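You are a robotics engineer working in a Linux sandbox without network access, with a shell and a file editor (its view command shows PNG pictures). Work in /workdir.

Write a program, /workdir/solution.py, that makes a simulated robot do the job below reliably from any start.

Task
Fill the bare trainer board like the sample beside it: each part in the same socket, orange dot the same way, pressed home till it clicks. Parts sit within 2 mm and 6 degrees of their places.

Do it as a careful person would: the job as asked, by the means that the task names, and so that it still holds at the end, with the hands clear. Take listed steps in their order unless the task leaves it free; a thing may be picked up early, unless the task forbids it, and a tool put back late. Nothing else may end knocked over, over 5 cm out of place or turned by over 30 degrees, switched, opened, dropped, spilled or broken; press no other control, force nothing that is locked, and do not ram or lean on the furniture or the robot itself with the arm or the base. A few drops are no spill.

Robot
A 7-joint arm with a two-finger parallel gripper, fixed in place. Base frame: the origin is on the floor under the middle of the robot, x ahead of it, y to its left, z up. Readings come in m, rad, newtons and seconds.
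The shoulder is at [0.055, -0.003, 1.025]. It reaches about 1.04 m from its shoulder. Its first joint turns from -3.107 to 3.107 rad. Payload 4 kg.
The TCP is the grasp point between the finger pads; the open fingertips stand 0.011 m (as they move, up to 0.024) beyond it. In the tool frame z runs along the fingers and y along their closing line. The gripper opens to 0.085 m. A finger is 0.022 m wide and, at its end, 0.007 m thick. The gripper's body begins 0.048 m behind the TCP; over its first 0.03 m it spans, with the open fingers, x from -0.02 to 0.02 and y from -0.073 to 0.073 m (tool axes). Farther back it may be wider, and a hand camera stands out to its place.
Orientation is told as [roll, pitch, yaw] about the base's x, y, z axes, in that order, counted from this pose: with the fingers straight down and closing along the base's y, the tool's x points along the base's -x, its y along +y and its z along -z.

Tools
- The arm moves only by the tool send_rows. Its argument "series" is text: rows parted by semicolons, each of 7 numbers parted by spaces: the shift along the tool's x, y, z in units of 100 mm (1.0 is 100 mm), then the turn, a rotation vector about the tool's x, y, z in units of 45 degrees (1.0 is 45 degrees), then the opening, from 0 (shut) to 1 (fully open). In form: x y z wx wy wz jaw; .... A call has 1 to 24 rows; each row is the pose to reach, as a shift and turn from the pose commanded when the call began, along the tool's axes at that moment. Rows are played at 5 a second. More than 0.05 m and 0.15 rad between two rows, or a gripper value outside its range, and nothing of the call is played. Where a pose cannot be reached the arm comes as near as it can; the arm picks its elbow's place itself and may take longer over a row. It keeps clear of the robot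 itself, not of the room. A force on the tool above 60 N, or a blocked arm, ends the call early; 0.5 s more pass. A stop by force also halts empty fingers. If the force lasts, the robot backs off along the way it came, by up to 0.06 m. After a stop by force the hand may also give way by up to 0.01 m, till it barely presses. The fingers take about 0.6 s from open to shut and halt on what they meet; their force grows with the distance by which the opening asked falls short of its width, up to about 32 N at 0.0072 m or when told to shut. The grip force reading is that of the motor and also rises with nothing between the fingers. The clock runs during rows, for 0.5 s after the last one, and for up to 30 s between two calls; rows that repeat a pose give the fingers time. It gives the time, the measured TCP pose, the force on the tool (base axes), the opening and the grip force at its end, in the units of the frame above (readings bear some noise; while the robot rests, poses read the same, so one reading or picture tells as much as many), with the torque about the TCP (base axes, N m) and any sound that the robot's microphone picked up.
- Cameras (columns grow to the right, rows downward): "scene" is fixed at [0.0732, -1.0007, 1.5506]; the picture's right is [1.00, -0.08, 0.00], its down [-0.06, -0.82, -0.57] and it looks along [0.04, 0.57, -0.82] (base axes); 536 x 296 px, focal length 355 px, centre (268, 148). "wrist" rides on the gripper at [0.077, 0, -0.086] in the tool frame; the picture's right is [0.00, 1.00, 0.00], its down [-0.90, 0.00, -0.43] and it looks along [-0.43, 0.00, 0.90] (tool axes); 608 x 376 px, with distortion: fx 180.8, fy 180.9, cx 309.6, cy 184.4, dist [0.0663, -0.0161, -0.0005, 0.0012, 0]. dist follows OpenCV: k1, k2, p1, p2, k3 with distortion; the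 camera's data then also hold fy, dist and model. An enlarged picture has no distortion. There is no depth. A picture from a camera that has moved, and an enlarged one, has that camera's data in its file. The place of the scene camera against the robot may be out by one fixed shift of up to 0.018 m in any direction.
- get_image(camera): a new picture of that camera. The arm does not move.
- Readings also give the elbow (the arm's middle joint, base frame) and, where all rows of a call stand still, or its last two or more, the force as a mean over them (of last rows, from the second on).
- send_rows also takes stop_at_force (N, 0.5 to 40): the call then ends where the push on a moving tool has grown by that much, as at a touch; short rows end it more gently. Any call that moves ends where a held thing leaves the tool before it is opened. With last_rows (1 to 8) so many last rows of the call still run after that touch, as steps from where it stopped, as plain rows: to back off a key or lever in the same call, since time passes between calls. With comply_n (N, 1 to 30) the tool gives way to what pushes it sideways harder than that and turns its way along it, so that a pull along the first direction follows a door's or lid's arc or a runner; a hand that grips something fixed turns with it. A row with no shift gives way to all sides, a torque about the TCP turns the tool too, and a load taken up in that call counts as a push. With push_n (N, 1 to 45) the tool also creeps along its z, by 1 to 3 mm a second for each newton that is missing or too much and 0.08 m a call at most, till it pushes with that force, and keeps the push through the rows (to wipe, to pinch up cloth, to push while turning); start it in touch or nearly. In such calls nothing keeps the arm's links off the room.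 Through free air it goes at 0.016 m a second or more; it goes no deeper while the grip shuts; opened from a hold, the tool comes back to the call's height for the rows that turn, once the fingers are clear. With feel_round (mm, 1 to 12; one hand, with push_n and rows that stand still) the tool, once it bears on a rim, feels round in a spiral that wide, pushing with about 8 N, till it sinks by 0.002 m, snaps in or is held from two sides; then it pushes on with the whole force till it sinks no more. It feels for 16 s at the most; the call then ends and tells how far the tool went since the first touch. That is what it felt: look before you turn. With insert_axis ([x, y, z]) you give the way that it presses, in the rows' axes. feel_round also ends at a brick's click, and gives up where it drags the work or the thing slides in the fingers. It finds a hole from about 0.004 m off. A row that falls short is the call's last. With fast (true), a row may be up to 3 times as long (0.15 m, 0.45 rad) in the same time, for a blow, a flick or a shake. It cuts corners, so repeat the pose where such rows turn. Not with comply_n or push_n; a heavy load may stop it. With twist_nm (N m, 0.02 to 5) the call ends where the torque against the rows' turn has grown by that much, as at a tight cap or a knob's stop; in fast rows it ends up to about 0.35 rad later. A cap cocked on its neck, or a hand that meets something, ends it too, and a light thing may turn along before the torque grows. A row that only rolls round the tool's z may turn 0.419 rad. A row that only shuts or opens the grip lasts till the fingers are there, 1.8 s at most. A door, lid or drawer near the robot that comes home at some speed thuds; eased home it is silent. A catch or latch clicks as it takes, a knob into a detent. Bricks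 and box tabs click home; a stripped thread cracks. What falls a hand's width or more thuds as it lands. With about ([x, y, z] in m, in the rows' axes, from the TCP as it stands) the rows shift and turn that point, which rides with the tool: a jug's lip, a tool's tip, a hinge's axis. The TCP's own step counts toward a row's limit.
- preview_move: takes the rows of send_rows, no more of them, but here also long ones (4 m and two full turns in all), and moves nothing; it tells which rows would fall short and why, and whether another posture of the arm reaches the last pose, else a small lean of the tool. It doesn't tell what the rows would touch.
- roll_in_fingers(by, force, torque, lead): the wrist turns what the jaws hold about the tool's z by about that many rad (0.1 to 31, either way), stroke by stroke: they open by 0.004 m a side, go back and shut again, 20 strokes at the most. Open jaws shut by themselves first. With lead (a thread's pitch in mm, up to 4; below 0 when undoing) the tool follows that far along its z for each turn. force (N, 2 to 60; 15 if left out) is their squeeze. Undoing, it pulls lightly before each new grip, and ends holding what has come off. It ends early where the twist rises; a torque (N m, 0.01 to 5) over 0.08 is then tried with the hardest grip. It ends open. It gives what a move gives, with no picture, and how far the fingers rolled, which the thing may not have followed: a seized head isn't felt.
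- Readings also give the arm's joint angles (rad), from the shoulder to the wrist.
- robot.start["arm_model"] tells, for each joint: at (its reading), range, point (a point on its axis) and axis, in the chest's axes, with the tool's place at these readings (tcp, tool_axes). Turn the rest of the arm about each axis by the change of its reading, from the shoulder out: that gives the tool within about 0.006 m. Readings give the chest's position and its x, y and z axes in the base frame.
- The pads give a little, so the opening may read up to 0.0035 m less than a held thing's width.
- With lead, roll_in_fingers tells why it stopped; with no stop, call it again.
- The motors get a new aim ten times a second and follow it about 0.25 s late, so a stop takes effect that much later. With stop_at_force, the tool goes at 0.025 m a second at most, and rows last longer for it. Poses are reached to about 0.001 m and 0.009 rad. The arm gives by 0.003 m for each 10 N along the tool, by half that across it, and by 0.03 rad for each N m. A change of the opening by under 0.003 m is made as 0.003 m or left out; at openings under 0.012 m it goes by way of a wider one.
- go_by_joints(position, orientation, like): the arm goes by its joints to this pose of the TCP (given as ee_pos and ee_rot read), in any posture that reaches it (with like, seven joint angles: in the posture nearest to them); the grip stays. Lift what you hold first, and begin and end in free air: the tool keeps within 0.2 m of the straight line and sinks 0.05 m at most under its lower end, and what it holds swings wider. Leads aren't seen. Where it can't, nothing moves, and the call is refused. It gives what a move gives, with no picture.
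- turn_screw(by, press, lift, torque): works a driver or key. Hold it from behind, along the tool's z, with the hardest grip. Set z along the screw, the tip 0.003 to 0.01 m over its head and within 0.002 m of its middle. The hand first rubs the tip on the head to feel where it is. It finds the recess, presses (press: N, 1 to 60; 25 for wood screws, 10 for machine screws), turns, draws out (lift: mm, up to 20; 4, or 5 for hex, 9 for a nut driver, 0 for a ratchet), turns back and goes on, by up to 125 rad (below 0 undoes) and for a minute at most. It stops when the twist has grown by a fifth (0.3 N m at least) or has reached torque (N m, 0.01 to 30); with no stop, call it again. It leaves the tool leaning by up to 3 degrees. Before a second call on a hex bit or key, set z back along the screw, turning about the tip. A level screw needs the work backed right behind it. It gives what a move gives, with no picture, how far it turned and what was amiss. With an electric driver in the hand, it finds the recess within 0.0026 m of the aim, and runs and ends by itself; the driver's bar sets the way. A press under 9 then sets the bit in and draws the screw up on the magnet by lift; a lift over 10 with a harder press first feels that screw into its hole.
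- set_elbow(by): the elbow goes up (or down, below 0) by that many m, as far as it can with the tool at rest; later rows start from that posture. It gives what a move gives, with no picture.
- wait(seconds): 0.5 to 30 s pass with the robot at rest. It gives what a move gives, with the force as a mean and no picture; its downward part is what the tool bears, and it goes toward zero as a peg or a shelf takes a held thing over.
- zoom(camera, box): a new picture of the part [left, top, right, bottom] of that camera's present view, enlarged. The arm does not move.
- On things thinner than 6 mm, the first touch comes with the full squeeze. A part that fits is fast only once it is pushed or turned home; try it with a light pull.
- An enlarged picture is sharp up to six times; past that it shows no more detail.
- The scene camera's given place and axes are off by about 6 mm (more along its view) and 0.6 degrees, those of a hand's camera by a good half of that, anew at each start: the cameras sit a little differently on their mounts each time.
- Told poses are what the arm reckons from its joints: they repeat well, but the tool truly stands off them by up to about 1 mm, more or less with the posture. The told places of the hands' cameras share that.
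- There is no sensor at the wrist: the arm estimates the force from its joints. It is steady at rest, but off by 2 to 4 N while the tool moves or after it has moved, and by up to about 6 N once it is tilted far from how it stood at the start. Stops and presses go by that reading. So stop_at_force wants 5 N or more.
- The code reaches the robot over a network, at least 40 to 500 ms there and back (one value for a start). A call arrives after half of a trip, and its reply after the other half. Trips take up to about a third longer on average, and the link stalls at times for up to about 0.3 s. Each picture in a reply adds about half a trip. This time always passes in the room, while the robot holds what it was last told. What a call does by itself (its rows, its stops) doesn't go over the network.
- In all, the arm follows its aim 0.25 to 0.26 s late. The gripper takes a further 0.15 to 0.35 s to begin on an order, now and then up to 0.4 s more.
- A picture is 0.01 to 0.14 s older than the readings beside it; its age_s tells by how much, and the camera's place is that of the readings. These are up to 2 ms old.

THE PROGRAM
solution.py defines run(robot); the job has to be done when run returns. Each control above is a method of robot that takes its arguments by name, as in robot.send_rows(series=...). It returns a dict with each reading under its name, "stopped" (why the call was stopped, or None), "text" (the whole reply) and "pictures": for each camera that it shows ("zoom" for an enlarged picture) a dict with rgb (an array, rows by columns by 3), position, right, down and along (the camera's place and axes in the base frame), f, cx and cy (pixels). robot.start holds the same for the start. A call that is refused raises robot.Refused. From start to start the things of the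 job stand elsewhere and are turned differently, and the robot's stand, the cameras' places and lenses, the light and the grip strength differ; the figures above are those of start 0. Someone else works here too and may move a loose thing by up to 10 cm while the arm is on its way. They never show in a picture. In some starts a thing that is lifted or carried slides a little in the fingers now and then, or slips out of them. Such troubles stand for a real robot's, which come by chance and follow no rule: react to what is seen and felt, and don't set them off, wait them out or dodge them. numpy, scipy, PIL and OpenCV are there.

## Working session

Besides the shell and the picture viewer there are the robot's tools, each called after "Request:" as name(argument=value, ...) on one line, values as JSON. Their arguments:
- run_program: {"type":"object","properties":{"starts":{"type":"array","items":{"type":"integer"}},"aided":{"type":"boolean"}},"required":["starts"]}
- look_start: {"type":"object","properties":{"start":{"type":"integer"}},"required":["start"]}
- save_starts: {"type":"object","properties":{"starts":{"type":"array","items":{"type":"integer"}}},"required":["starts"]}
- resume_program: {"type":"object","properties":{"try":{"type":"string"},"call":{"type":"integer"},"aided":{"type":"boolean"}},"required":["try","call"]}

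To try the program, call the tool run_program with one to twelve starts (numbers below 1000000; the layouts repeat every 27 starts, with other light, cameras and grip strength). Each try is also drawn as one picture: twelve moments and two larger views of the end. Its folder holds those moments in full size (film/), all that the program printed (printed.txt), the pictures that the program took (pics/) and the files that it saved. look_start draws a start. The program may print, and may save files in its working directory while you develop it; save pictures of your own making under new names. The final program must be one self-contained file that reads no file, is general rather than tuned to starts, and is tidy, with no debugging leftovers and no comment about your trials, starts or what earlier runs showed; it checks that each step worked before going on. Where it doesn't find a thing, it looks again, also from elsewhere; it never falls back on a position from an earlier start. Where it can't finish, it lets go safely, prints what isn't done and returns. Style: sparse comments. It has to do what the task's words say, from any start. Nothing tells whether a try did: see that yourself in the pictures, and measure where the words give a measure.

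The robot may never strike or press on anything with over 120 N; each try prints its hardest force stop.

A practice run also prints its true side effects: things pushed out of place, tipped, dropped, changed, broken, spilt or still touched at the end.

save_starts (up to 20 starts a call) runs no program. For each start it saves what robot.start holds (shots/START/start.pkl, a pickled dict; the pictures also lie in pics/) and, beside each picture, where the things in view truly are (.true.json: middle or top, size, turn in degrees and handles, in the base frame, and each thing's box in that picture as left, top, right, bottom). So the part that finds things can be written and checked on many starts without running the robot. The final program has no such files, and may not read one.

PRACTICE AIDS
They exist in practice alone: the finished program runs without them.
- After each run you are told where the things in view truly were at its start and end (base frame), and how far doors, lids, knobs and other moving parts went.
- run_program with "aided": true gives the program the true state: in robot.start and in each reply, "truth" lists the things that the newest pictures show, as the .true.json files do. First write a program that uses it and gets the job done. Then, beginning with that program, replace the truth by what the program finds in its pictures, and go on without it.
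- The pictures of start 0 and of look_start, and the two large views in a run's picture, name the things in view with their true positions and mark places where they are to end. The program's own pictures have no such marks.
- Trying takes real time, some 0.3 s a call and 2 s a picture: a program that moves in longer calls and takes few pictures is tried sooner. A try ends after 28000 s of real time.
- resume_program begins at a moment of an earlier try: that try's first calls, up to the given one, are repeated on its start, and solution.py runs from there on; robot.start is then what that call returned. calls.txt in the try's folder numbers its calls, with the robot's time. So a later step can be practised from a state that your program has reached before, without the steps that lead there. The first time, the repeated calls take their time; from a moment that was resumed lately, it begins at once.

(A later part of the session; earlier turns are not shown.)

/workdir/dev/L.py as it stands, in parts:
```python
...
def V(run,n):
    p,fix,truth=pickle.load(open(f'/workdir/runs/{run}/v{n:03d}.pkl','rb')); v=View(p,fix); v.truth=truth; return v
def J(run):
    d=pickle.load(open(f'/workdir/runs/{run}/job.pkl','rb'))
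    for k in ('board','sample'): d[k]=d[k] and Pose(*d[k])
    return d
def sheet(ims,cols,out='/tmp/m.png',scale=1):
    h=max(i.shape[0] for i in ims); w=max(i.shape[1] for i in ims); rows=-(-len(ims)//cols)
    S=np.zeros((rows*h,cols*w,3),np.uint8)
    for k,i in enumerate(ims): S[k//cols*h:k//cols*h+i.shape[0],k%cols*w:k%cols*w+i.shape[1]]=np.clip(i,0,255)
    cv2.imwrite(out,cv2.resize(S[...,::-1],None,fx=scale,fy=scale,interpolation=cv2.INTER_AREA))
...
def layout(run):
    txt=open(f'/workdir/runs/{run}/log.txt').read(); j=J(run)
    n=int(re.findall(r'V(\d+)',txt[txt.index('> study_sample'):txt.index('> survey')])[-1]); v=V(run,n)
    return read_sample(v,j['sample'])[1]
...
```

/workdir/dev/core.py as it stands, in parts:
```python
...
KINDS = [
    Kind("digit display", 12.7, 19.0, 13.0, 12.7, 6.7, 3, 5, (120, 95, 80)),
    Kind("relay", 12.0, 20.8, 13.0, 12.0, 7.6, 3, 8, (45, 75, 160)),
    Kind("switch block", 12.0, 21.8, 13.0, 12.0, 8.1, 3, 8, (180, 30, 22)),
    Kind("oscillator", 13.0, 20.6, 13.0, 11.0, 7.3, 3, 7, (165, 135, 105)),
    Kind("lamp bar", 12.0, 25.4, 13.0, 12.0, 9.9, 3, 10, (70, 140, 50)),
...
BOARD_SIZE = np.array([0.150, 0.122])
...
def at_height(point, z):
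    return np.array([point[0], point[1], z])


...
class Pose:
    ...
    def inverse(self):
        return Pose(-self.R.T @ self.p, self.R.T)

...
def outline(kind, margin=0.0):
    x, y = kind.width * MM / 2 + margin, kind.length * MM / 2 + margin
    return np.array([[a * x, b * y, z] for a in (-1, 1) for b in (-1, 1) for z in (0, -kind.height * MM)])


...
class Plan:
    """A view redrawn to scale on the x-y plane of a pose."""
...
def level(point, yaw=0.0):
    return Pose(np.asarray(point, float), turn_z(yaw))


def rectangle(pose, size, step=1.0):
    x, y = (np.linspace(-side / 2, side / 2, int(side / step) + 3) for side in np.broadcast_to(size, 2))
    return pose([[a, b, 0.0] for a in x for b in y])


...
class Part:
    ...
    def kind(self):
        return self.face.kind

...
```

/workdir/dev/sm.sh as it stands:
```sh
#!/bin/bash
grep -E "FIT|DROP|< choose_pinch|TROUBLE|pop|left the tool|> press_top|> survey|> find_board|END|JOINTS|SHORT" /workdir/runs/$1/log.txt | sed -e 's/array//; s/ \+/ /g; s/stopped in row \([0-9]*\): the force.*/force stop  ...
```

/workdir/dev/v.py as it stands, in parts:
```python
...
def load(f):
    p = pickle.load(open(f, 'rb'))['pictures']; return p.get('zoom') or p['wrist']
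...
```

```bash
cd /workdir/dev; sed -n 340,660p d_job.py; cat z_dbg.py x5.py trace.txt
```

```text
        """Take a close look at an upright part from just above it."""
        view = self.hand.look(part.pose(outline(part.kind, 0.008)), 0.1 * MM)
        dot = find_own_dot(view, part, 5 * MM)
        if dot is not None:
            part.pose = part.face.search(view, dot, part.pose.yaw + np.arange(-6, 7, 2) * DEG)[1]
        if part.face.likeness(view, part.pose) < 0.2:
            raise Trouble(f"the {part.kind.name} has moved")

    def close_on(self, part, grasp, squeeze):
        hand, tool = self.hand, part.pose @ grasp.held.inverse()
        self.tries[part.kind, grasp.way] += 1
        hand.go(tool.shifted(UP * 0.016))
        hand.go(tool, stride=0.003, stop_at_force=10)
        hand.grip(squeeze)
        if not grasp.width - 4.5 * MM < hand.gap < grasp.opening - 3 * MM:
            hand.grip(grasp.opening)
            raise Trouble(f"the fingers did not close on the {part.kind.name}")
        self.tries[part.kind, grasp.way] -= 1
        self.held, self.rest, hand.loaded = Part(part.face, grasp.held), tool, True

    def pick(self, part, grasp):
        hand = self.hand
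        hand.go(self.hover(part, grasp).shifted(UP * 0.022))
        self.aim(part)
        self.close_on(part, grasp, 0.0)
        self.parts.remove(part)
        self.follow(part.pose.p[2])
        hand.go(hand.pose.shifted(UP * CARRY))

    def in_hand(self):
        return Part(self.held.face, self.hand.pose @ self.held.pose)

    def follow(self, top=None):
        """See where the part's dot sits in the fingers now; top is the part's height, if that is known."""
        view = self.hand.look(self.in_hand().pose(outline(self.held.kind, 0.006)), 0.1 * MM)
        if top is not None:
            self.shift_held(UP * (top - self.in_hand().pose.p[2]))
        dot = find_own_dot(view, self.in_hand(), 8 * MM)
        if dot is not None:
            self.shift_held(dot - self.in_hand().dot)

    def shift_held(self, step):
        self.held.pose = self.held.pose.shifted(self.hand.pose.R.T @ step)

    # Putting parts down

    def free_spots(self, own):
        """Bare places between the board and where parts have lain, and the things round them."""
        ground = Delaunay(np.vstack([rectangle(self.board, BOARD_SIZE), *self.places])[:, :2])
        centre = at_height(np.mean([*self.places, own.centre], axis=0), self.bench)
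        yaw = self.facing(centre)
        view = self.look_at(level(centre, yaw), 0.3, 0.3, 0.9 * MM, yaw)
        things = np.vstack([self.clutter(view, centre, 0.3, [own]), self.obstacles(own)])
        spots = rectangle(level(centre, yaw), 0.22, 0.012)
        room = np.minimum(cKDTree(things[:, :2]).query(spots[:, :2])[0], 0.05)
        far = np.maximum(np.linalg.norm((spots - self.hand.shoulder)[:, :2], axis=1) - 0.6, 0.0)
        cost = 0.5 * far - room + 0.03 * np.linalg.norm(spots - own.centre, axis=1)
        cost += ground.find_simplex(spots[:, :2]) < 0
        return [(cost[i], spots[i]) for i in np.argsort(cost)[:24]], things

    def plan_rest(self, part, grasp):
        """The tool's pose at which the part can be put on a bare place, as near to upright as the hand can lean."""
        spots, things = self.free_spots(part)
        fingers = rectangle(level(UP * fingertip(grasp.width)), FINGER_WIDTH)
        solid = np.vstack([grasp.held(outline(part.kind)), fingers])
        options = []
        for limit in (LEAN_FORWARD, 45 * DEG, 30 * DEG):
            lean, ends = best_lean(grasp.held.R, limit)
            # A lean across the arm's plane keeps the wrist from straightening.
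            for (cost, spot), side in product(spots, np.array([-70, -50, 50, 70]) * DEG):
                R = upright(self.facing(spot) + side, lean)
                middle = R @ Part(part.face, grasp.held).centre
                tool = Pose(spot - at_height(middle, (solid @ R[2]).min()), R)
                if self.hand.can(tool.shifted(UP * CLEAR)):
                    room = hand_clearance(tool, 0.0, grasp.width + 0.012, things)
                    options.append((cost / 0.005 + unrest(ends) / (10 * DEG) + max(0.0, 6 - room / MM), tool))
        if not options:
            raise Trouble(f"there is no place to put the {part.kind.name} down")
        return min(options, key=lambda option: option[0])[1]

    def set_down(self, tool):
        hand = self.hand
        swing = np.linalg.norm(self.held.pose(outline(self.held.kind))[:, ::2], axis=1).max()
        height = max(self.bench + CARRY + swing, hand.pose.p[2])
        hand.go(Pose(at_height(hand.pose.p, height), hand.pose.R), 0.0)
        hand.go(Pose(at_height(tool.p, height), tool.R), stride=0.02)
        hand.go(tool.shifted(UP * 0.014))
        hand.move(tool.shifted(-UP * 0.002), stride=0.002, stop_at_force=6)
        part = self.let_go(0.012)
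        if part.pose.tilt < 2 * DEG:
            self.parts.append(Part(part.face, level(at_height(part.pose.p, self.bench + part.kind.height * MM),
                                                    part.pose.yaw)))
        else:
            self.lost.append(part)

    def let_go(self, wider):
        part, self.held, self.hand.loaded = self.in_hand(), None, False
        self.hand.grip(max(self.hand.gap, 0.01) + wider)
        return part

    # Fitting parts

    def track_board(self, view, guess, socket, reach, turns):
        """Update the board's pose on the holes in view; tells whether this socket is seen bare."""
        sockets = [SOCKETS[i] for i in self.empty]
        board = lock_on_holes(view, guess, sockets, reach, turns, [1.0])[0]
        board = fit_board(view, board, sockets, np.array([2e-3, 2e-3, 1e-6, 1e-6, 1e-6, 2e-3]))[0]
        if board is None or len(sight_holes(view, board, [SOCKETS[socket]], 0.5 * MM)[0]) < 1.5 * SOCKETS[socket].pins:
            return False
        self.board = board
        return True

    def find_board_again(self, socket):
        yaw = self.square_to(self.board)
        guess = self.outline_in(self.look_at(self.board, None, 0.3, None, yaw), self.board)
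        guess = level(guess.p, min(guess.yaw + np.array([0, np.pi]), key=lambda a: abs(wrap(a - self.board.yaw))))
        view = self.look_at(guess, BOARD_SIZE + 0.012, 0.17, 0.3 * MM, self.square_to(guess))
        return self.track_board(view, guess, socket, 0.008, np.arange(-3, 3.1, 0.5) * DEG)

    def goal(self, socket):
        return self.seat(socket).pose @ self.held.pose.inverse()

    def approach(self, socket):
        """Bring the held part over its socket, stopping short of it to see that it is bare."""
        hand, over = self.hand, UP * (CARRY + PIN - SOCKET_TOP)
        ahead = at_height(self.goal(socket).R[:, 0], 0.0)
        ahead /= np.linalg.norm(ahead)
        short = ahead * np.ptp(self.seat(socket).pose(outline(self.held.kind)) @ ahead)
        hand.go(self.goal(socket).shifted(over - short), stride=0.02)
        view = hand.look(rectangle(self.board @ level(socket_centre(SOCKETS[socket])), 0.07), 0.25 * MM)
        if not (self.track_board(view, self.board, socket, 0.003, [0.0]) or self.find_board_again(socket)):
            raise Trouble(f"the socket of the {self.held.kind.name} is not clear")
        hand.go(self.goal(socket).shifted(over), stride=0.02)

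    def enter(self, socket):
        """Lower the pins into the socket. An early touch tells that the part has slid down in the fingers."""
        hand = self.hand
        for _ in range(4):
            hand.go(self.goal(socket).shifted(UP * 0.008))
            self.follow()
            goal = self.goal(socket)
            hand.go(goal.shifted(UP * 0.005))
            hand.go(goal.shifted(-UP * 0.0015), stride=0.002)
            early = hand.measured.p[2] - goal.p[2] - CLICK_TRAVEL
            if early < 0.9 * MM:
                return
            sight = self.in_hand().dot - (hand.pose @ CAMERA_MOUNT).p
            self.shift_held(sight * early / -sight[2])
        raise Trouble(f"the {self.held.kind.name} does not enter its socket")

    def press(self, limit):
        """Push straight down till there is a click, the force is at its limit or the fingers slide."""
        hand = self.hand
        latched, start = hand.latched, Pose(at_height(hand.pose.p, hand.measured.p[2]), hand.pose.R)
        for depth in np.arange(9, 31, 3) * MM:
            deeper = start.shifted(-UP * depth)
            hand.rows(hand.path(deeper, 0.002) + [deeper] * 2, pressing=True)
            slid = start.p[2] - hand.measured.p[2] > 0.003
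            if hand.latched > latched or hand.stopped or hand.force[2] > limit or slid:
                break
        # A little of the push stays on, so that the hand never draws the part out again.
        hand.move(Pose(at_height(start.p, hand.measured.p[2] - 0.003), start.R), stride=0.004, pressing=True)

    def insert(self, socket):
        hand, latched = self.hand, self.hand.latched
        self.approach(socket)
        self.enter(socket)
        if hand.latched <= latched:
            self.press(28.0)
        part = self.let_go(0.007)
        self.lost.append(part)
        hand.go(hand.pose.shifted(UP * 0.035))
        if not self.is_seated(socket):
            raise Trouble(f"the {part.kind.name} is not in its socket")
        self.lost.remove(part)
        self.accept(socket, hand.latched > latched)

    def accept(self, socket, clicked):
        self.empty.remove(socket)
        self.tries[self.layout[socket].kind] = 0
        if not clicked:
            self.press_top(socket)

    def press_top(self, socket):
        """Press a part home with the shut fingertips."""
        hand = self.hand
        goal = Pose(self.seat(socket).pose.p + UP * TIP, upright(self.square_to(self.board)))
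        self.rise()
        hand.go(goal.shifted(UP * 0.025), 0.0)
        hand.grip(0.0)
        hand.go(goal.shifted(UP * 0.006))
        hand.move(goal.shifted(-UP * 0.002), stride=0.002)
        self.press(38.0)
        hand.go(goal.shifted(UP * 0.03))

    def is_seated(self, socket):
        """Whether the part's dot is seen in its place, from here or else from another side."""
        seat = self.seat(socket)
        view = self.hand.look(seat.pose(outline(seat.kind, 0.006)), 0.1 * MM)
        for side in (60, -60, None):
            if find_own_dot(view, seat, 1.5 * MM) is not None:
                return True
            if side:
                view = self.look_at(level(seat.dot), 0.03, 0.14, 0.15 * MM, self.facing(seat.dot) + side * DEG)
        return False

    # The whole job

    def fit(self, part):
        self.tries[part.kind] += 1
        part, clutter = self.locate(part)
        grasp = self.choose_grasp(part, np.vstack([self.obstacles(part), clutter]))
        if grasp is NO_GRASP:
            raise Trouble(f"the {part.kind.name} is out of reach")
        rest = self.plan_rest(part, grasp) if grasp.socket is None else None
        self.pick(part, grasp)
        if rest is None:
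            self.insert(grasp.socket)
        else:
            self.set_down(rest)

    def retrieve(self, lost):
        """Find a fallen part and, unless it stands on the bench, put it there nearer to upright."""
        self.lost.remove(lost)
        self.tries[lost.kind] += 1
        part = self.hunt(lost)
        if part.pose.tilt < 12 * DEG:
            if part.pose.p[2] < self.bench + (part.kind.height + 3) * MM:
                self.parts.append(part)
                return
            for socket in self.empty:
                seat = self.seat(socket)
                if seat.kind == part.kind and np.linalg.norm(seat.dot - part.dot) < 3 * MM and self.is_seated(socket):
                    self.accept(socket, False)
                    return
        self.lost.append(part)
        grasp = self.choose_pinch(part)
        if grasp is NO_GRASP:
            raise Trouble(f"the fingers cannot get at the {part.kind.name}")
        rest = self.plan_rest(part, grasp)
        self.hover(part, grasp)
        self.close_on(part, grasp, grasp.width - 0.008)
        self.lost.remove(part)
        self.set_down(rest)

    def free_hand(self):
        """Put back a part that is still held, or note where it fell."""
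        if self.held is not None and self.hand.loaded:
            self.set_down(self.rest)
        elif self.held is not None:
            self.lost.append(Part(self.held.face, self.hand.slipped_at @ self.held.pose))
            self.held = None

    def open_kinds(self):
        return [kind for kind in self.wanted() if self.tries[kind] < MOST_TRIES]

    def step(self):
        """Deal with a fallen part first, then with the part that is easiest to take, then search."""
        self.lost = [part for part in self.lost if part.kind in self.wanted()]
        parts = [part for part in self.parts if part.kind in self.open_kinds()]
        lost = [part for part in self.lost if part.kind in self.missing()
                and self.tries[part.kind] < (MOST_TRIES // 2 if parts else MOST_TRIES)]
        if lost:
            self.retrieve(lost[-1])
        elif parts:
            self.fit(min(parts, key=lambda p: self.choose_grasp(p, self.obstacles(p)).cost + self.tries[p.kind]))
        else:
            self.survey()
            if not any(part.kind in self.open_kinds() for part in self.parts):
                self.tries.update(self.open_kinds() * 3)
                self.lost = [Part(self.layout[socket].face, self.board) for socket in self.empty]

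    def fill(self):
        for _ in range(MOST_TRIES * len(SOCKETS)):
            try:
                self.free_hand()
                if not self.open_kinds():
                    return
                self.step()
            except (Trouble, self.robot.Refused) as trouble:
                print("Trying again:", trouble)

    def inspect(self):
        """Look over the filled sockets, and press on their parts while a click is still owed."""
        view = self.look_at(self.board, BOARD_SIZE + 0.012, 0.18, 0.2 * MM, self.square_to(self.board))
        for socket in self.filled():
            if find_own_dot(view, self.seat(socket), 1.5 * MM) is None and not self.is_seated(socket):
                self.empty.append(socket)
        for socket in self.filled():
            if self.hand.latched < len(self.filled()):
                self.press_top(socket)

    def withdraw(self):
        """Let go of what is still held, on the bench if that can be done, and lift the hand clear."""
        try:
            self.free_hand()
        except Trouble:
            self.let_go(0.012)
        self.hand.move(self.hand.leaned(Pose(at_height(self.hand.pose.p, self.bench + 0.16), self.hand.pose.R)))

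    def report(self):
        if not self.layout:
            print("Not done: no part was fitted.")
        elif self.empty:
            print("Not done: not in place:", ", ".join(self.layout[socket].kind.name for socket in self.empty))
        elif self.hand.latched < len(SOCKETS):
            print("Not done: all parts are in place, but not every one was heard to click.")
        else:
            print("Done: all parts are in place and have clicked home.")


def run(robot):
    job = Job(robot)
    for stage in (job.set_up, job.fill, job.inspect):
        try:
            stage()
        except (Trouble, robot.Refused) as trouble:
            print("Stopped:", trouble)
            break
    job.withdraw()
    job.report()


import pickle, time, os, sys, traceback
np.set_printoptions(precision=1, suppress=True, linewidth=200)
_CAP = 1000
_LOG = open('log.txt', 'w'); _S = {'t': 0.0, 'n': 0, 'd': 0, 'truth': None}
def log(*a): print('%6.1f' % _S['t'], '  ' * _S['d'], *a, file=_LOG, flush=True)
def _fmt(x):
    if isinstance(x, Pose): return 'P(%s y%.1f t%.1f)' % (x.p * 1e3, wrap(x.yaw) / DEG, x.tilt / DEG)
    if isinstance(x, Part): return '%s@%s' % (x.kind.name[:5], _fmt(x.pose))
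    if isinstance(x, Grasp): return 'G(c%.1f q%s open%s s%s held%s)' % (x.cost, x.way, x.opening and round(x.opening * 1e3, 1), x.socket, x.held and _fmt(x.held))
    if isinstance(x, View): return 'V%d' % getattr(x, 'n', -1)
    if isinstance(x, np.ndarray): return str(x * 1e3) if x.size < 7 else 'arr%s' % (x.shape,)
    if isinstance(x, (list, tuple)): return '[' + ', '.join(_fmt(y) for y in x) + ']'
    if isinstance(x, (float, np.floating)): return '%.4g' % x
    return str(x)[:60]
def _wrap(cls, name):
    f = getattr(cls, name)
    def g(self, *a, **k):
        log('>', name, *[_fmt(x) for x in a], 'call', _S['n']); _S['d'] += 1
        try: r = f(self, *a, **k)
        except Exception as e:
            _S['d'] -= 1; log('!', name, repr(e)); raise
        _S['d'] -= 1
        if r is not None: log('<', name, _fmt(r))
        return r
    setattr(cls, name, g)
for _n in dir(Job):
    if _n in _TRACE: _wrap(Job, _n)
class _Robot:
    def __init__(self, r): self.r = r; self.start = r.start; self.Refused = r.Refused
    def __getattr__(self, name):
        def g(**k):
            rep = getattr(self.r, name)(**k); _S['n'] += 1; _S['t'] = rep.get('time', _S['t'])
            if rep.get('truth'): _S['truth'] = rep['truth']
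            if 'joint angles' in rep: _S['q'] = rep['joint angles']
            if _S['n'] > _CAP: raise KeyError('cap')
            if name in ('set_elbow', 'go_by_joints'): log('ELBOW' if name == 'set_elbow' else 'JOINTS', _S.get('q0'), '->', rep['joint angles'], np.array(rep['ee_pos']) * 1e3, _S.get('p0'))
            _S['q0'] = _S.get('q'); _S['p0'] = np.array(rep.get('ee_pos', [0, 0, 0])) * 1e3
            if rep.get('heard') or rep.get('stopped'): log('**', name, _S['n'], rep.get('heard'), rep.get('stopped'), rep.get('ft_force'), rep.get('finger_gap'))
            if 'ft_force' in rep and np.linalg.norm(rep['ft_force']) > 4.5: log('F', rep['ft_force'], np.array(rep['ee_pos']) * 1e3, rep['finger_gap'], rep['grasp_force'])
            if name == 'send_rows' and 'short' in rep['text']: log('SHORT', rep['joint angles'], rep['text'].split('\n')[9][:300])
            return rep
        return g
_look = Hand.look; _views = [0]
def _look2(self, *a, **k):
    _S['truth'] = None
    v = _look(self, *a, **k); _views[0] += 1; v.n = _views[0]
    pickle.dump((v.pictures, self.fix.copy(), _S['truth']), open('v%03d.pkl' % v.n, 'wb'))
    near = ''; _S['recent'] = _S.get('recent', [])[-3:] + [_S['truth']]
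    if _S['truth']:
        t = min(_S['truth'], key=lambda t: np.linalg.norm(np.array(t['centre']) - v.tool([0, 0, 0.02])))
        if np.linalg.norm(np.array(t['centre']) - v.tool([0, 0, 0.02])) < 0.02: near = '%s in tool %s yaw %.0f tilt %s' % (t['name'][:10], v.tool.inverse()(t['centre']) * 1e3, wrap(t['yaw'] * DEG + np.pi - v.tool.yaw) / DEG, t['tilt'])
    log('V%d' % v.n, len(v.pictures), 'tool', _fmt(v.tool), near)
    return v
Hand.look = _look2
_run = run
import builtins; print = builtins.print
def run(robot):
    t0 = time.time(); _init = Job.__init__
    def init(self, r): _init(self, r); _S['job'] = self
    Job.__init__ = init
    global print
    _pr = print
    def _quiet(*a, **k):
        if a and a[0] == 'Trying again:': log('TROUBLE', *a[1:]); _S['tr'] = _S.get('tr', 0) + 1
        else: _pr(*a, **k)
    print = _quiet
    try: _run(_Robot(robot))
    except Exception: traceback.print_exc(limit=-3, file=sys.stdout); log(traceback.format_exc())
    j = _S['job']; pickle.dump(dict(bench=j.bench, fix=j.hand.fix, board=j.board and (j.board.p, j.board.R), sample=j.sample and (j.sample.p, j.sample.R)), open('job.pkl', 'wb'))
    log('END real %.0f s, cpu %.0f, calls %d clicks %d' % (time.time() - t0, time.process_time(), _S['n'], j.hand.latched))
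_fs = fit_stray
def fit_stray(ev, lost, spot, bench):
    part = _fs(ev, lost, spot, bench); j = _S['job']; face = lost.face
    ts = [t for v in _S['recent'] for t in v or [] if face.kind.name.split()[0] in t['name'] and 'dead' not in t['name']]
    t = min(ts, key=lambda t: np.linalg.norm(np.array(t['centre']) - part.centre)) if ts else None
    log('FIT', _fmt(part), 'score %.2f' % np.mean([e.for_outline(part) for e in ev]), 'onboard', j.board.inverse()(part.centre) * 1e3, t and ('err', (part.centre - t['centre']) * 1e3, 'true tilt', t['tilt'], 'yaw', t['yaw']))
    pickle.dump(dict(views=[e.view.n for e in ev], centre=ev[0].plan.pose.p, kind=face.kind.name, pose=(part.pose.p, part.pose.R), truth=t, empty=list(j.empty), fixtures=j.fixtures, lost=(lost.pose.p, lost.pose.R), spot=spot, board=(j.board.p, j.board.R), parts=[(p.kind.name, p.pose.p, p.pose.R) for p in j.parts]), open('fit%03d.pkl' % ev[0].view.n, 'wb'))
    return part
_lg = Job.let_go
def _let_go(self, w):
    log('letgo joints', np.round(_S.get('q'), 2).tolist(), 'tool', _fmt(self.hand.measured)); return _lg(self, w)
Job.let_go = _let_go


_dropped = set()
_approach = Job.approach
def _drop(self, socket):
    hand = self.hand
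    if 'rng' not in _S: _S['rng'] = np.random.default_rng(int(abs(self.board.p[0]) * 1e6) % 1000 + _SEED)
    rng = _S['rng']
    if socket in _dropped or rng.random() > _PDROP:
        _dropped.add(socket); return _approach(self, socket)
    _dropped.add(socket)
    poses = hand.path(self.goal(socket).shifted(UP * (CARRY + PIN - SOCKET_TOP)), 0.02)
    n = max(2, int(len(poses) * rng.uniform(0.3, 0.95)))
    tilt = rng.choice([0, 0, 0, 45]) * DEG if hand.reaches(poses[n - 1]) and hand.pose.tilt > 175 * DEG else 0
    if n > 8: hand.go(poses[n - 8], stride=0.02)
    end = poses[min(n + 2, len(poses) - 1)]
    if tilt:
        end = Pose(end.p, end.R @ turn([0, tilt, 0])); hand.go(end, stride=0.02)
    poses = hand.path(end, 0.015)[:22] + [end] * (4 if tilt else 0)
    lines = []
    for k, pose in enumerate(poses):
        step = hand.pose.inverse() @ pose
        lines.append(" ".join("%.5f" % x for x in [*step.p * 10, *Rotation.from_matrix(step.R).as_rotvec() / (45 * DEG), 0 if k < len(poses) - (3 if tilt else 6) else (hand.gap + 0.005) / FULL_OPENING]))
    hand.take(self.robot.send_rows(series="; ".join(lines))); hand.pose = hand.measured
    self.robot.wait(seconds=0.5)
    hand.loaded = False; hand.slipped_at = hand.pose
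    hand.go(Pose(hand.pose.p + UP * 0.01, upright(hand.pose.yaw)), 0.0)
    log('DROP', self.held.kind.name, 'lean', tilt / DEG)
    raise Trouble("forced drop")
Job.approach = _drop
calibrate study_sample survey locate pick plan_rest set_down track_board find_board_again enter press insert press_top is_seated hunt choose_pinch close_on retrieve
```

```bash
cd /workdir/dev; ./sm.sh 016_start3 200 | grep -v SHORT | head -90
```

```text
 45.1 > survey call 32
 158.0 DROP digit display lean 45.0
 158.0 TROUBLE forced drop
 197.0 FIT digit@P([ -12.7 -464. 791.8] y24.9 t3.4) score 0.78 onboard [-54.9 21. 4.6] ('err', ([0. , 0.1, 1.8]), 'true tilt', 0, 'yaw', -156.0)
 197.0 < choose_pinch G(c0.4 q(1, 1) open29.5 heldP([-0.2 -0.2 15.8] y0.0 t176.6))
 270.9 FIT digit@P([ 198.1 -522.9 774. ] y33.9 t19.4) score 0.59 onboard [157.8 -35.5 -12.9] ('err', ([0.3, 0.2, 2.3]), 'true tilt', 0, 'yaw', -146.0)
 270.9 < choose_pinch G(c0.7 q(1, -1) open29.9 heldP([-1.6 0.3 16.1] y-180.0 t160.6))
 350.4 FIT digit@P([ 165.1 -507.4 774.1] y-150.9 t17.1) score 0.24 onboard [125. -21.5 -12.9] ('err', ([0.6, 0.3, 2.3]), 'true tilt', 0, 'yaw', 32.0)
 350.4 < choose_pinch G(c5.3 q(0, 1) open26.1 heldP([-11. 1.1 16.2] y-87.5 t162.9))
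 371.5 TROUBLE the fingers did not close on the digit display
 411.9 FIT digit@P([ 238.4 -537.2 773.3] y-148.9 t8.1) score 0.58 onboard [197.7 -50.6 -13.9] ('err', ([ 0.1, -0.2, 1.3]), 'true tilt', 0, 'yaw', 31.0)
 448.6 DROP relay lean 45.0
 448.6 TROUBLE forced drop
 487.1 FIT relay@P([ 50.4 -476.1 790.3] y8.0 t4.2) score 0.78 onboard [8.8 9.4 3.1] ('err', ([-0.3, 0.1, 2.3]), 'true tilt', 0, 'yaw', -173.0)
 487.1 < choose_pinch G(c0.5 q(1, 1) open31.4 heldP([ 0.3 -0.2 17.7] y0.0 t175.8))
 559.8 FIT relay@P([ 167.5 -531.4 773.6] y32.6 t6.3) score 0.82 onboard [126.5 -44.9 -13.6] ('err', ([-0.1, -0. , 1.6]), 'true tilt', 0, 'yaw', -149.0)
 593.9 DROP white chip lean 45.0
 593.9 TROUBLE forced drop
 633.2 FIT white@P([ 145.7 -516.6 761.4] y-151.8 t174.3) score 0.41 onboard [103.8 -30.9 -16.6] ('err', ([-0.6, 0.1, -0.4]), 'true tilt', 180, 'yaw', 25.0)
 633.2 < choose_pinch G(cinf qNone openNone heldNone)
 633.2 TROUBLE the fingers cannot get at the white chip
 681.6 FIT white@P([ 145.5 -516.9 760.8] y-152.1 t179.5) score 0.42 onboard [103.9 -30.9 -17.1] ('err', ([-0.5, 0.2, -0.9]), 'true tilt', 180, 'yaw', 25.0)
 681.6 < choose_pinch G(cinf qNone openNone heldNone)
 681.6 TROUBLE the fingers cannot get at the white chip
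 729.1 FIT white@P([ 145.4 -517.1 760.6] y29.2 t179.7) score 0.42 onboard [103.8 -31.2 -17.3] ('err', ([-0.6, -0.1, -1.1]), 'true tilt', 180, 'yaw', 25.0)
 729.1 < choose_pinch G(cinf qNone openNone heldNone)
 729.1 TROUBLE the fingers cannot get at the white chip
 775.6 FIT white@P([ 145.8 -516.7 761.4] y27.5 t172.5) score 0.42 onboard [103.8 -31. -16.5] ('err', ([-0.7, 0. , -0.4]), 'true tilt', 180, 'yaw', 25.0)
 775.6 < choose_pinch G(cinf qNone openNone heldNone)
 775.6 TROUBLE the fingers cannot get at the white chip
 824.1 FIT white@P([ 145.3 -516.8 760.8] y-152.6 t179.2) score 0.43 onboard [103.7 -30.8 -17.1] ('err', ([-0.7, 0.2, -0.9]), 'true tilt', 180, 'yaw', 25.0)
 824.1 < choose_pinch G(cinf qNone openNone heldNone)
 824.1 TROUBLE the fingers cannot get at the white chip
 871.7 FIT white@P([ 145.7 -516.9 761.1] y-152.1 t175.3) score 0.42 onboard [103.9 -31.1 -16.8] ('err', ([-0.6, -0. , -0.6]), 'true tilt', 180, 'yaw', 25.0)
 871.7 < choose_pinch G(cinf qNone openNone heldNone)
 871.7 TROUBLE the fingers cannot get at the white chip
 904.6 DROP purple chip lean 0.0
 904.6 TROUBLE forced drop
 966.7 FIT purpl@P([ 149.6 -523.5 761.7] y28.4 t171.1) score 0.66 onboard [107.6 -37.8 -16.3] ('err', ([ 9. , -41.8, -8.1]), 'true tilt', 150, 'yaw', -66.0)
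 966.7 < choose_pinch G(cinf qNone openNone heldNone)
 966.7 TROUBLE the fingers cannot get at the purple chip
1015.9 FIT purpl@P([ 150.2 -523. 762.5] y28.7 t164.9) score 0.66 onboard [107.7 -37.5 -15.5] ('err', ([ 9.2, -41.5, -7.4]), 'true tilt', 150, 'yaw', -66.0)
1015.9 < choose_pinch G(cinf qNone openNone heldNone)
1015.9 TROUBLE the fingers cannot get at the purple chip
1064.0 FIT purpl@P([ 149.7 -523.3 761.8] y29.4 t168.7) score 0.66 onboard [107.5 -37.7 -16.2] ('err', ([ 8.9, -41.7, -8. ]), 'true tilt', 150, 'yaw', -66.0)
1064.0 < choose_pinch G(cinf qNone openNone heldNone)
1064.0 TROUBLE the fingers cannot get at the purple chip
1110.8 FIT purpl@P([ 149.3 -523.7 761.4] y-151.3 t173.7) score 0.65 onboard [107.4 -37.9 -16.5] ('err', ([ 8.9, -41.9, -8.3]), 'true tilt', 150, 'yaw', -66.0)
1110.8 < choose_pinch G(cinf qNone openNone heldNone)
1110.8 TROUBLE the fingers cannot get at the purple chip
1158.8 FIT purpl@P([ 149.9 -523. 762.3] y29.6 t165.3) score 0.66 onboard [107.5 -37.5 -15.8] ('err', ([ 9. , -41.5, -7.6]), 'true tilt', 150, 'yaw', -66.0)
1158.8 < choose_pinch G(cinf qNone openNone heldNone)
1158.8 TROUBLE the fingers cannot get at the purple chip
1206.8 FIT purpl@P([ 150.1 -522.9 762.4] y29.0 t164.1) score 0.67 onboard [107.6 -37.4 -15.7] ('err', ([ 9.1, -41.4, -7.5]), 'true tilt', 150, 'yaw', -66.0)
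1206.8 < choose_pinch G(cinf qNone openNone heldNone)
1206.8 TROUBLE the fingers cannot get at the purple chip
1247.2 DROP oscillator lean 45.0
1247.2 TROUBLE forced drop
1255.0 JOINTS [-2.197, 0.822, -1.641, 1.332, 0.85, 1.782, -0.822] -> [-2.093, 0.22, 0.019, 1.506, 0.0, 1.412, -1.028] [-146.2 -346.4 1077.4] [ 97.1 -447.5 1077.4]
1299.5 FIT oscil@P([ 151.1 -526.9 774.7] y-154.9 t1.3) score 0.86 onboard [109.6 -41. -12.5] ('err', ([ 30.1, -39. , -5.3]), 'true tilt', 138, 'yaw', 0.0)
1367.7 DROP switch block lean 45.0
1367.7 TROUBLE forced drop
1408.3 FIT switc@P([ 105.7 -386.6 766.5] y-102.0 t90.4) score 0.77 onboard [ 63.1 94.3 -15.7] ('err', ([-0.4, -1.5, 0.5]), 'true tilt', 90, 'yaw', 123.0)
1408.3 < choose_pinch G(c1.5 q(1, 1) open31.8 heldP([ 5.8 -0. 21.3] y-0.0 t114.6))
1498.9 FIT switc@P([ 218.3 -480.2 760.5] y-147.2 t179.8) score 0.86 onboard [176.9 5.9 -16.7] ('err', ([-0.7, -0.2, -1.5]), 'true tilt', 180, 'yaw', 31.0)
1498.9 < choose_pinch G(c7.9 q(0, 1) open22.0 heldP([ 3.8 0. 29.1] y90.0 t25.0))
1585.2 FIT switc@P([ 179.9 -593.9 771.6] y-74.1 t88.7) score 0.78 onboard [ 142.8 -104.9 -10.7] ('err', ([-2.1, -0.9, 0.5]), 'true tilt', 90, 'yaw', 122.0)
1585.2 < choose_pinch G(c1.9 q(0, -1) open22.2 heldP([ 4.5 -0. 18.8] y91.2 t116.3))
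1661.4 FIT switc@P([ 216.1 -477. 773.3] y-52.3 t2.6) score 0.86 onboard [174.7 9.3 -13.9] ('err', ([-0.9, 0.3, 1.3]), 'true tilt', 0, 'yaw', 127.0)
1821.8 TROUBLE the oscillator is no longer where it was
1866.8 FIT oscil@P([ 150. -528.3 762.5] y-153.1 t173.0) score 0.81 onboard [109.6 -42.3 -14.7] ('err', ([ 22.4, -44.8, 0.5]), 'true tilt', 180, 'yaw', 4.0)
1866.8 < choose_pinch G(cinf qNone openNone heldNone)
1866.8 TROUBLE the fingers cannot get at the oscillator
1900.7 END real 2921 s, cpu 183, calls 1001 clicks 6
```

```bash
cd /workdir/dev; ./sm.sh 016_start5 200 | grep -v SHORT | head -60; echo ------; ./sm.sh 016_start7 200 | grep -v SHORT | head -70
```

```text
 50.3 > survey call 31
 272.8 DROP switch block lean 0.0
 272.8 TROUBLE forced drop
 320.8 FIT switc@P([ 394.3 -557.9 771.8] y40.3 t2.9) score 0.49 onboard [252.5 28. -14.5] ('err', ([ 0.4, 0.4, -0.2]), 'true tilt', 0, 'yaw', -138.0)
 522.4 DROP white chip lean 0.0
 522.4 TROUBLE forced drop
 789.5 TROUBLE the white chip was not found
 857.4 DROP relay lean 0.0
 857.4 TROUBLE forced drop
1097.0 TROUBLE the relay was not found
1097.0 > survey call 619
1181.1 > survey call 664
1642.4 TROUBLE the white chip was not found
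1654.7 END real 2587 s, cpu 164, calls 932 clicks 9
------
 47.4 > survey call 32
 141.2 DROP lamp bar lean 0.0
 141.2 TROUBLE forced drop
 183.3 FIT lamp @P([ 4.7 -616.4 778.7] y-178.0 t176.9) score 0.62 onboard [-37. -31.4 2.2] ('err', ([ 1.9, 0.4, -0.3]), 'true tilt', 108, 'yaw', 2.0)
 183.3 < choose_pinch G(c8.5 q(0, 1) open22.4 heldP([ 2.3 -0.2 30.7] y90.1 t14.6))
 209.8 TROUBLE the fingers did not close on the lamp bar
 270.3 FIT lamp @P([ 5.8 -618.3 778.6] y-179.7 t173.7) score 0.46 onboard [-36.6 -33.2 2.1] ('err', ([ 1.3, -0.4, -1.4]), 'true tilt', 150, 'yaw', 3.0)
 270.3 < choose_pinch G(c8.0 q(1, 1) open35.5 heldP([ 8. -0. 25.6] y-0.2 t31.3))
 535.2 TROUBLE the lamp bar was not found
 649.5 DROP black chip lean 0.0
 649.5 TROUBLE forced drop
 691.7 FIT black@P([ 250.5 -617.5 768.7] y-74.9 t92.8) score 0.01 onboard [210.2 -35.7 -12.6] ('err', ([-10.4, -45.6, -0.1]), 'true tilt', 90, 'yaw', -57.0)
 716.8 FIT black@P([ 264.2 -580.5 768.7] y117.6 t91.8) score 0.43 onboard [220.7 9.2 -12.7] ('err', ([ 0.2, -0.7, -0.2]), 'true tilt', 90, 'yaw', -57.0)
 716.8 < choose_pinch G(c4.2 q(1, 1) open40.8 heldP([-5.8 0. 19.2] y0.0 t100.2))
 793.1 FIT black@P([ 332.2 -528.4 770.3] y-174.4 t12.3) score 0.70 onboard [291.4 57.9 -15.4] ('err', ([0.1, 0.6, 0.1]), 'true tilt', 0, 'yaw', 8.0)
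 793.1 < choose_pinch G(c0.2 q(1, 1) open41.0 heldP([-0.9 -0.1 15.8] y0.0 t167.7))
 899.2 DROP relay lean 45.0
 899.2 TROUBLE forced drop
1020.2 FIT relay@P([ 253.1 -621.1 772.1] y106.5 t6.6) score 0.39 onboard [212.2 -35.2 -14.3] ('err', ([ 75.4, -43.6, 0.2]), 'true tilt', 180, 'yaw', 5.0)
1050.6 DROP switch block lean 0.0
1050.6 TROUBLE forced drop
1091.3 FIT switc@P([ 157.4 -526.2 770. ] y120.2 t1.4) score 0.69 onboard [115.8 59.9 -16.5] ('err', ([ 0.4, -0.1, -2. ]), 'true tilt', 180, 'yaw', -60.0)
1167.9 DROP digit display lean 0.0
1167.9 TROUBLE forced drop
1210.7 FIT digit@P([ 99.9 -626. 802.4] y38.0 t2.1) score 0.33 onboard [ 58.2 -40.1 15.9] ('err', ([0.7, 1. , 0.4]), 'true tilt', 0, 'yaw', -143.0)
1210.7 < choose_pinch G(c0.3 q(1, -1) open29.3 heldP([ 0.1 0.1 15.8] y-180.0 t177.9))
1253.0 TROUBLE the switch block is no longer where it was
1303.6 FIT switc@P([ 157.3 -525.9 759.9] y-60.0 t179.5) score 0.68 onboard [115.6 60.1 -16.6] ('err', ([ 0.4, 0.1, -2.1]), 'true tilt', 180, 'yaw', -60.0)
1303.6 < choose_pinch G(c9.0 q(1, 1) open31.8 heldP([-3.3 -0. 28.5] y-0.0 t12.5))
1395.6 FIT switc@P([ 270.2 -570.4 766.3] y44.2 t89.5) score 0.69 onboard [232.2 19.5 -15.3] ('err', ([-0.2, -0.9, 0.2]), 'true tilt', 90, 'yaw', -139.0)
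1395.6 < choose_pinch G(c1.6 q(1, 1) open32.2 heldP([ 5.8 -0. 21.2] y0.9 t115.5))
1474.6 FIT switc@P([ 275.8 -568. 772.2] y38.6 t10.0) score 0.68 onboard [233.5 17.8 -14.3] ('err', ([0.2, 0.4, 0.2]), 'true tilt', 0, 'yaw', -141.0)
1641.5 > survey call 882
1832.7 END real 2809 s, cpu 189, calls 1001 clicks 8
```

```bash
cd /workdir/dev; cat L.py t10.py; ls ../runs/016_start3/ | grep -v '^v' | head -40; grep -n "633.2\|593.9" ../runs/016_start3/log.txt | cut -c1-200 | head
```

```text
from core import *
import pickle
np.set_printoptions(precision=2,suppress=True,linewidth=170)
def V(run,n):
    p,fix,truth=pickle.load(open(f'/workdir/runs/{run}/v{n:03d}.pkl','rb')); v=View(p,fix); v.truth=truth; return v
def J(run):
    d=pickle.load(open(f'/workdir/runs/{run}/job.pkl','rb'))
    for k in ('board','sample'): d[k]=d[k] and Pose(*d[k])
    return d
def sheet(ims,cols,out='/tmp/m.png',scale=1):
    h=max(i.shape[0] for i in ims); w=max(i.shape[1] for i in ims); rows=-(-len(ims)//cols)
    S=np.zeros((rows*h,cols*w,3),np.uint8)
    for k,i in enumerate(ims): S[k//cols*h:k//cols*h+i.shape[0],k%cols*w:k%cols*w+i.shape[1]]=np.clip(i,0,255)
    cv2.imwrite(out,cv2.resize(S[...,::-1],None,fx=scale,fy=scale,interpolation=cv2.INTER_AREA))
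import re
def layout(run):
    txt=open(f'/workdir/runs/{run}/log.txt').read(); j=J(run)
    n=int(re.findall(r'V(\d+)',txt[txt.index('> study_sample'):txt.index('> survey')])[-1]); v=V(run,n)
    return read_sample(v,j['sample'])[1]
def kind_of(name):
    for k in KINDS:
        if k.name.split()[0] in name and 'dead' not in name and 'wire' not in name: return k
def draw(e,part):
    im=np.ascontiguousarray(np.clip(e.plan.rgb,0,255).astype(np.uint8)); ev=np.repeat(((e.body+1)*127)[...,None],3,-1).astype(np.uint8); ev[...,0]=np.maximum(ev[...,0],(e.dot.clip(0,1)*255).astype(np.uint8))
    P=e.pixels(part.pose(body(part.kind)))
    for I in (im,ev):
        cv2.polylines(I,[cv2.convexHull(P.astype(np.int32))],True,(0,255,255),1); cv2.polylines(I,[P[[0,3,9,6]].astype(np.int32)],True,(255,0,255),1)
        cv2.circle(I,tuple(int(x) for x in e.pixels(part.dot)),2,(0,0,255),-1)
    return im[::-1],ev[::-1]
from L import *
import glob,sys
ims=[]
for r in sys.argv[1:]:
    L=layout(r); j=J(r); faces={p.kind.name:p.face for p in L}; last=None
    for fn in sorted(glob.glob(f'../runs/{r}/fit*.pkl'))[:7]:
        f=pickle.load(open(fn,'rb')); face=faces[f['kind']]; board=Pose(*f['board'])
        others=[Part(L[i].face,board@L[i].pose) for i in range(10) if i not in f['empty']]+[Part(faces[n],Pose(p,R)) for n,p,R in f['parts']]
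        part=Part(face,Pose(*f['pose']))
        ev=[Evidence(V(r,n),f['centre'],0.1,face,board,others,f['fixtures']) for n in f['views']]
        sc=np.mean([e.for_outline(part) for e in ev])
        if sc<0.17: continue
        g=[colour_gap(e.plan.blur(e.plan.rgb,0.5*MM)[e.shade([part.pose(body(part.kind))])],face.colour) for e in ev]
        g=np.concatenate(g); t=f['truth']
        print(r,f['views'][0],f['kind'],'%.2f'%sc,'gap q25/50/75',np.percentile(g,[25,50,75]),'true' if t and np.linalg.norm(part.centre-t['centre'])<0.01 else 'FALSE', t and t['tilt'])
        if t['tilt']>20:
            d=[draw(e,part) for e in ev]; ims+=[x[0][40:-40,40:-40] for x in d]+[d[0][1][40:-40,40:-40]]
sheet(ims,10)
calls.txt
film
film.png
fit027.pkl
fit036.pkl
fit045.pkl
fit054.pkl
fit065.pkl
fit074.pkl
fit085.pkl
fit093.pkl
fit101.pkl
fit109.pkl
fit117.pkl
fit125.pkl
fit140.pkl
fit148.pkl
fit156.pkl
fit164.pkl
fit172.pkl
fit180.pkl
fit191.pkl
fit208.pkl
fit217.pkl
fit226.pkl
fit235.pkl
fit269.pkl
job.pkl
log.txt
pics
printed.txt
solution.py
181: 593.9    DROP white chip lean 45.0
182: 593.9  ! insert Trouble('forced drop')
183: 593.9  TROUBLE forced drop
184: 593.9  > retrieve white@P([ 121.  -512.3  816.6] y19.4 t44.7) call 323
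185: 593.9    > hunt white@P([ 121.  -512.3  816.6] y19.4 t44.7) call 323
193: 633.2      V88 1 tool P([ 161.8 -594.6  854.9] y9.7 t179.7) 
194: 633.2      FIT white@P([ 145.7 -516.6  761.4] y-151.8 t174.3) score 0.41 onboard [103.8 -30.9 -16.6] ('err', array([-0.6,  0.1, -0.4]), 'true tilt', 180, 'yaw', 25.0)
195: 633.2    < hunt white@P([ 145.7 -516.6  761.4] y-151.8 t174.3)
196: 633.2    > choose_pinch white@P([ 145.7 -516.6  761.4] y-151.8 t174.3) call 346
197: 633.2    < choose_pinch G(cinf qNone openNone sNone heldNone)
```

```bash
cd /workdir/dev; cat > t11.py <<'E'
from L import *
import matplotlib; matplotlib.use('Agg'); import matplotlib.pyplot as plt
r='016_start3'; f=pickle.load(open(f'../runs/{r}/fit085.pkl','rb')); board=Pose(*f['board'])
fx=board.inverse()(f['fixtures']); plt.figure(figsize=(9,7)); plt.plot(fx[:,0],fx[:,1],'k.',ms=1)
for n,p,R in f['parts']:
    q=board.inverse()(p); plt.plot(q[0],q[1],'bo'); plt.text(q[0],q[1],n[:5])
L=layout(r); k=[p.kind for p in L if p.kind.name==f['kind']][0]
q=board.inverse()(Pose(*f['pose'])(outline(k))); plt.plot(q[:,0],q[:,1],'r.')
plt.axis('equal'); plt.grid(); plt.savefig('/tmp/m.png',dpi=80)
E
python3 t11.py
```

```text
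Traceback (most recent call last):
  File "/workdir/dev/t11.py", line 2, in <module>
    import matplotlib; matplotlib.use('Agg'); import matplotlib.pyplot as plt
    ^^^^^^^^^^^^^^^^^
ModuleNotFoundError: No module named 'matplotlib'
```

View /tmp/m.png

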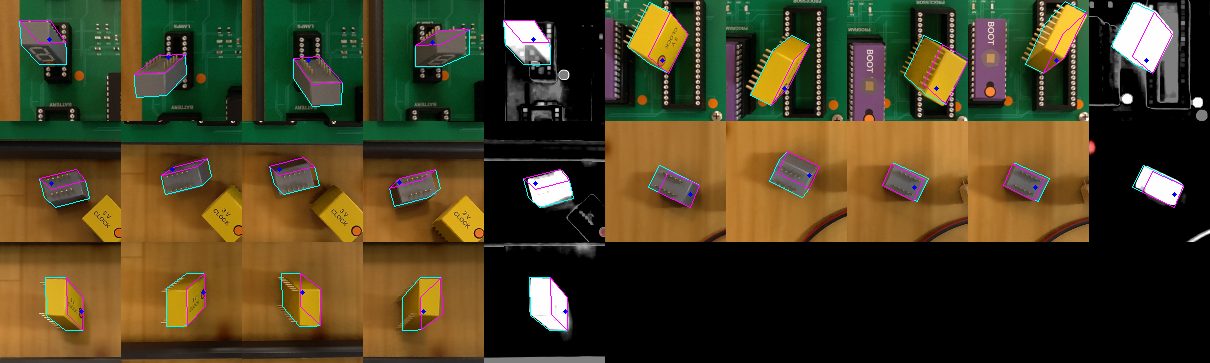

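```bash
cd /workdir/dev; cat > t11.py <<'E'
from L import *
import sys
r=sys.argv[1]; f=pickle.load(open(f'../runs/{r}/fit{int(sys.argv[2]):03d}.pkl','rb')); board=Pose(*f['board'])
im=np.full((600,800,3),255,np.uint8)
def px(p):
    q=board.inverse()(p); return (int(300+q[0]*1200),int(300-q[1]*1200))
for p in f['fixtures']: cv2.circle(im,px(p),1,(0,0,0),-1)
for p in rectangle(board,BOARD_SIZE,0.01): cv2.circle(im,px(p),1,(0,160,0),-1)
for n,p,R in f['parts']: cv2.circle(im,px(p),5,(0,0,255),-1); cv2.putText(im,n[:5],px(p),0,0.4,(0,0,255))
k=[k for k in KINDS if k.name==f['kind']][0]
for p in Pose(*f['pose'])(outline(k)): cv2.circle(im,px(p),2,(255,0,0),-1)
ims=[im]
v=V(r,f['views'][0]); pl=Plan(v,level(at_height(f['centre'],J(r)['bench']),board.yaw),0.12,0.0002); ims.append(pl.rgb[::-1])
sheet(ims,2)
E
python3 t11.py 016_start3 85
```

```text
(no output)
```

View /tmp/m.png

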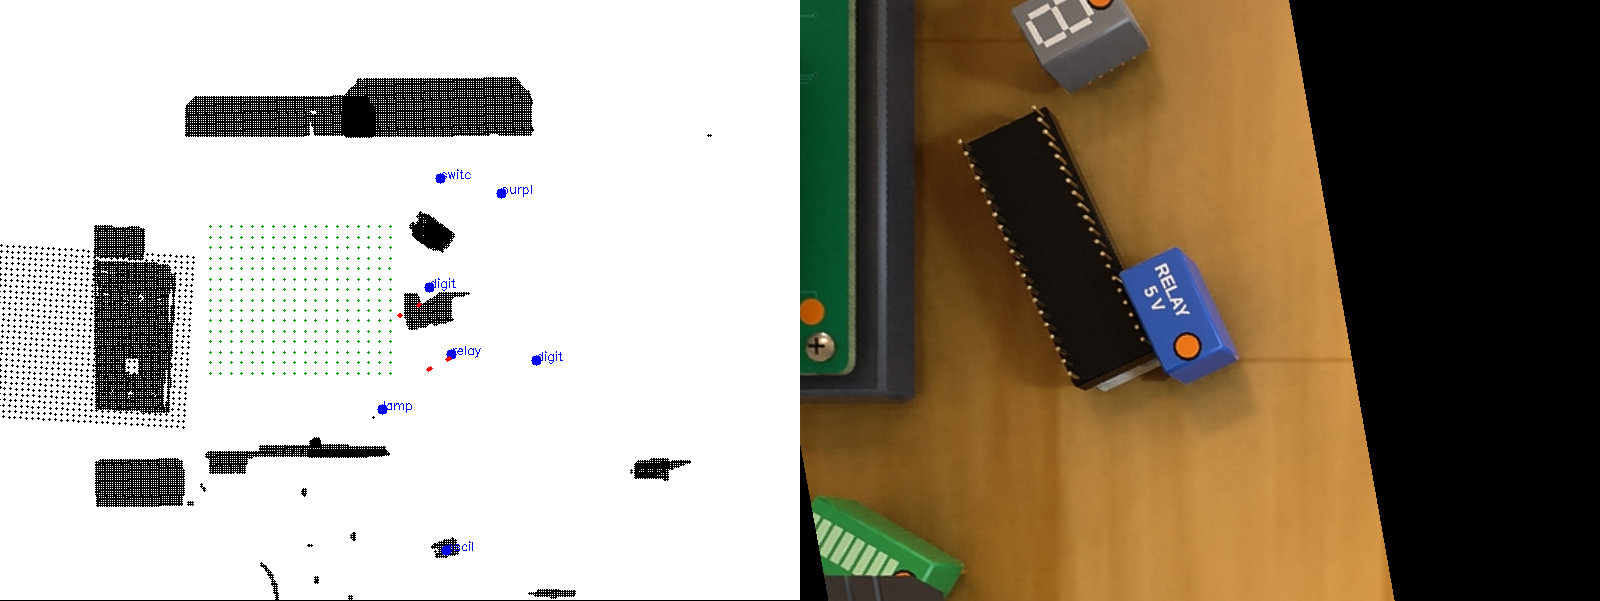

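```bash
cd /workdir/dev; sed -n '/> survey call 32/,/> locate/p' ../runs/016_start3/log.txt | head -20 | cut -c1-220; cat > t12.py <<'E'
from L import *
import sys,glob
r=sys.argv[1]; name=sys.argv[2]; j=J(r); last=None
for fn in sorted(glob.glob(f'../runs/{r}/v*.pkl')):
    p,fix,truth=pickle.load(open(fn,'rb'))
    for t in truth or []:
        if name in t['name']:
            s=(t['name'],tuple(np.round(j['board'].inverse()(t['centre'])*500)*2),t['tilt'])
            if s!=last: print(fn[-7:-4],s,t['yaw'])
            last=s
E
python3 t12.py 016_start3 batt | head;  python3 t12.py 016_start5 white | uniq -f1 | tail -8; python3 t12.py 016_start7 lamp | tail -30 | sort -k2 | uniq -f1 | sort | head -20
```

```text
  45.1  > survey call 32
  51.3    V8 4 tool P([  58.5 -540.9  955. ] y89.7 t179.6) 
  63.8    V9 4 tool P([ 339.2 -541.5  953.5] y89.7 t179.6) 
  74.8    V10 4 tool P([ 340.  -322.4  954.2] y89.7 t179.8) 
  83.4  V11 4 tool P([  41.4 -473.6 1055.4] y87.9 t179.9) 
  87.7  V12 4 tool P([ 215.4 -459.6 1046.2] y108.7 t180.0) 
  92.3  V13 4 tool P([ 175.9 -639.  1046.9] y100.2 t178.6) 
  92.3  > locate batte@P([  58.4 -579.1  773.5] y66.5 t0.0) call 62
001 ('battery module', (np.float64(18.0), np.float64(-94.0), np.float64(-16.0)), 0) -113.0
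016 ('battery module', (np.float64(18.0), np.float64(-92.0), np.float64(-16.0)), 0) -113.0
017 ('battery module', (np.float64(-54.0), np.float64(-18.0), np.float64(24.0)), 0) -180.0
018 ('battery module', (np.float64(-52.0), np.float64(-40.0), np.float64(10.0)), 0) 180.0
019 ('battery module', (np.float64(-52.0), np.float64(-40.0), np.float64(2.0)), 0) 180.0
001 ('white ceramic chip', (np.float64(166.0), np.float64(-86.0), np.float64(-16.0)), 0) 4.0
073 ('white ceramic chip', (np.float64(86.0), np.float64(-46.0), np.float64(-12.0)), 90) 172.0
001 ('lamp bar', (np.float64(116.0), np.float64(-100.0), np.float64(-14.0)), 0) -145.0
020 ('lamp bar', (np.float64(-38.0), np.float64(-32.0), np.float64(2.0)), 108) 2.0
029 ('lamp bar', (np.float64(-36.0), np.float64(-32.0), np.float64(4.0)), 150) 3.0
038 ('lamp bar', (np.float64(122.0), np.float64(30.0), np.float64(-16.0)), 90) 88.0
120 ('lamp bar', (np.float64(124.0), np.float64(32.0), np.float64(-16.0)), 90) 116.0
```

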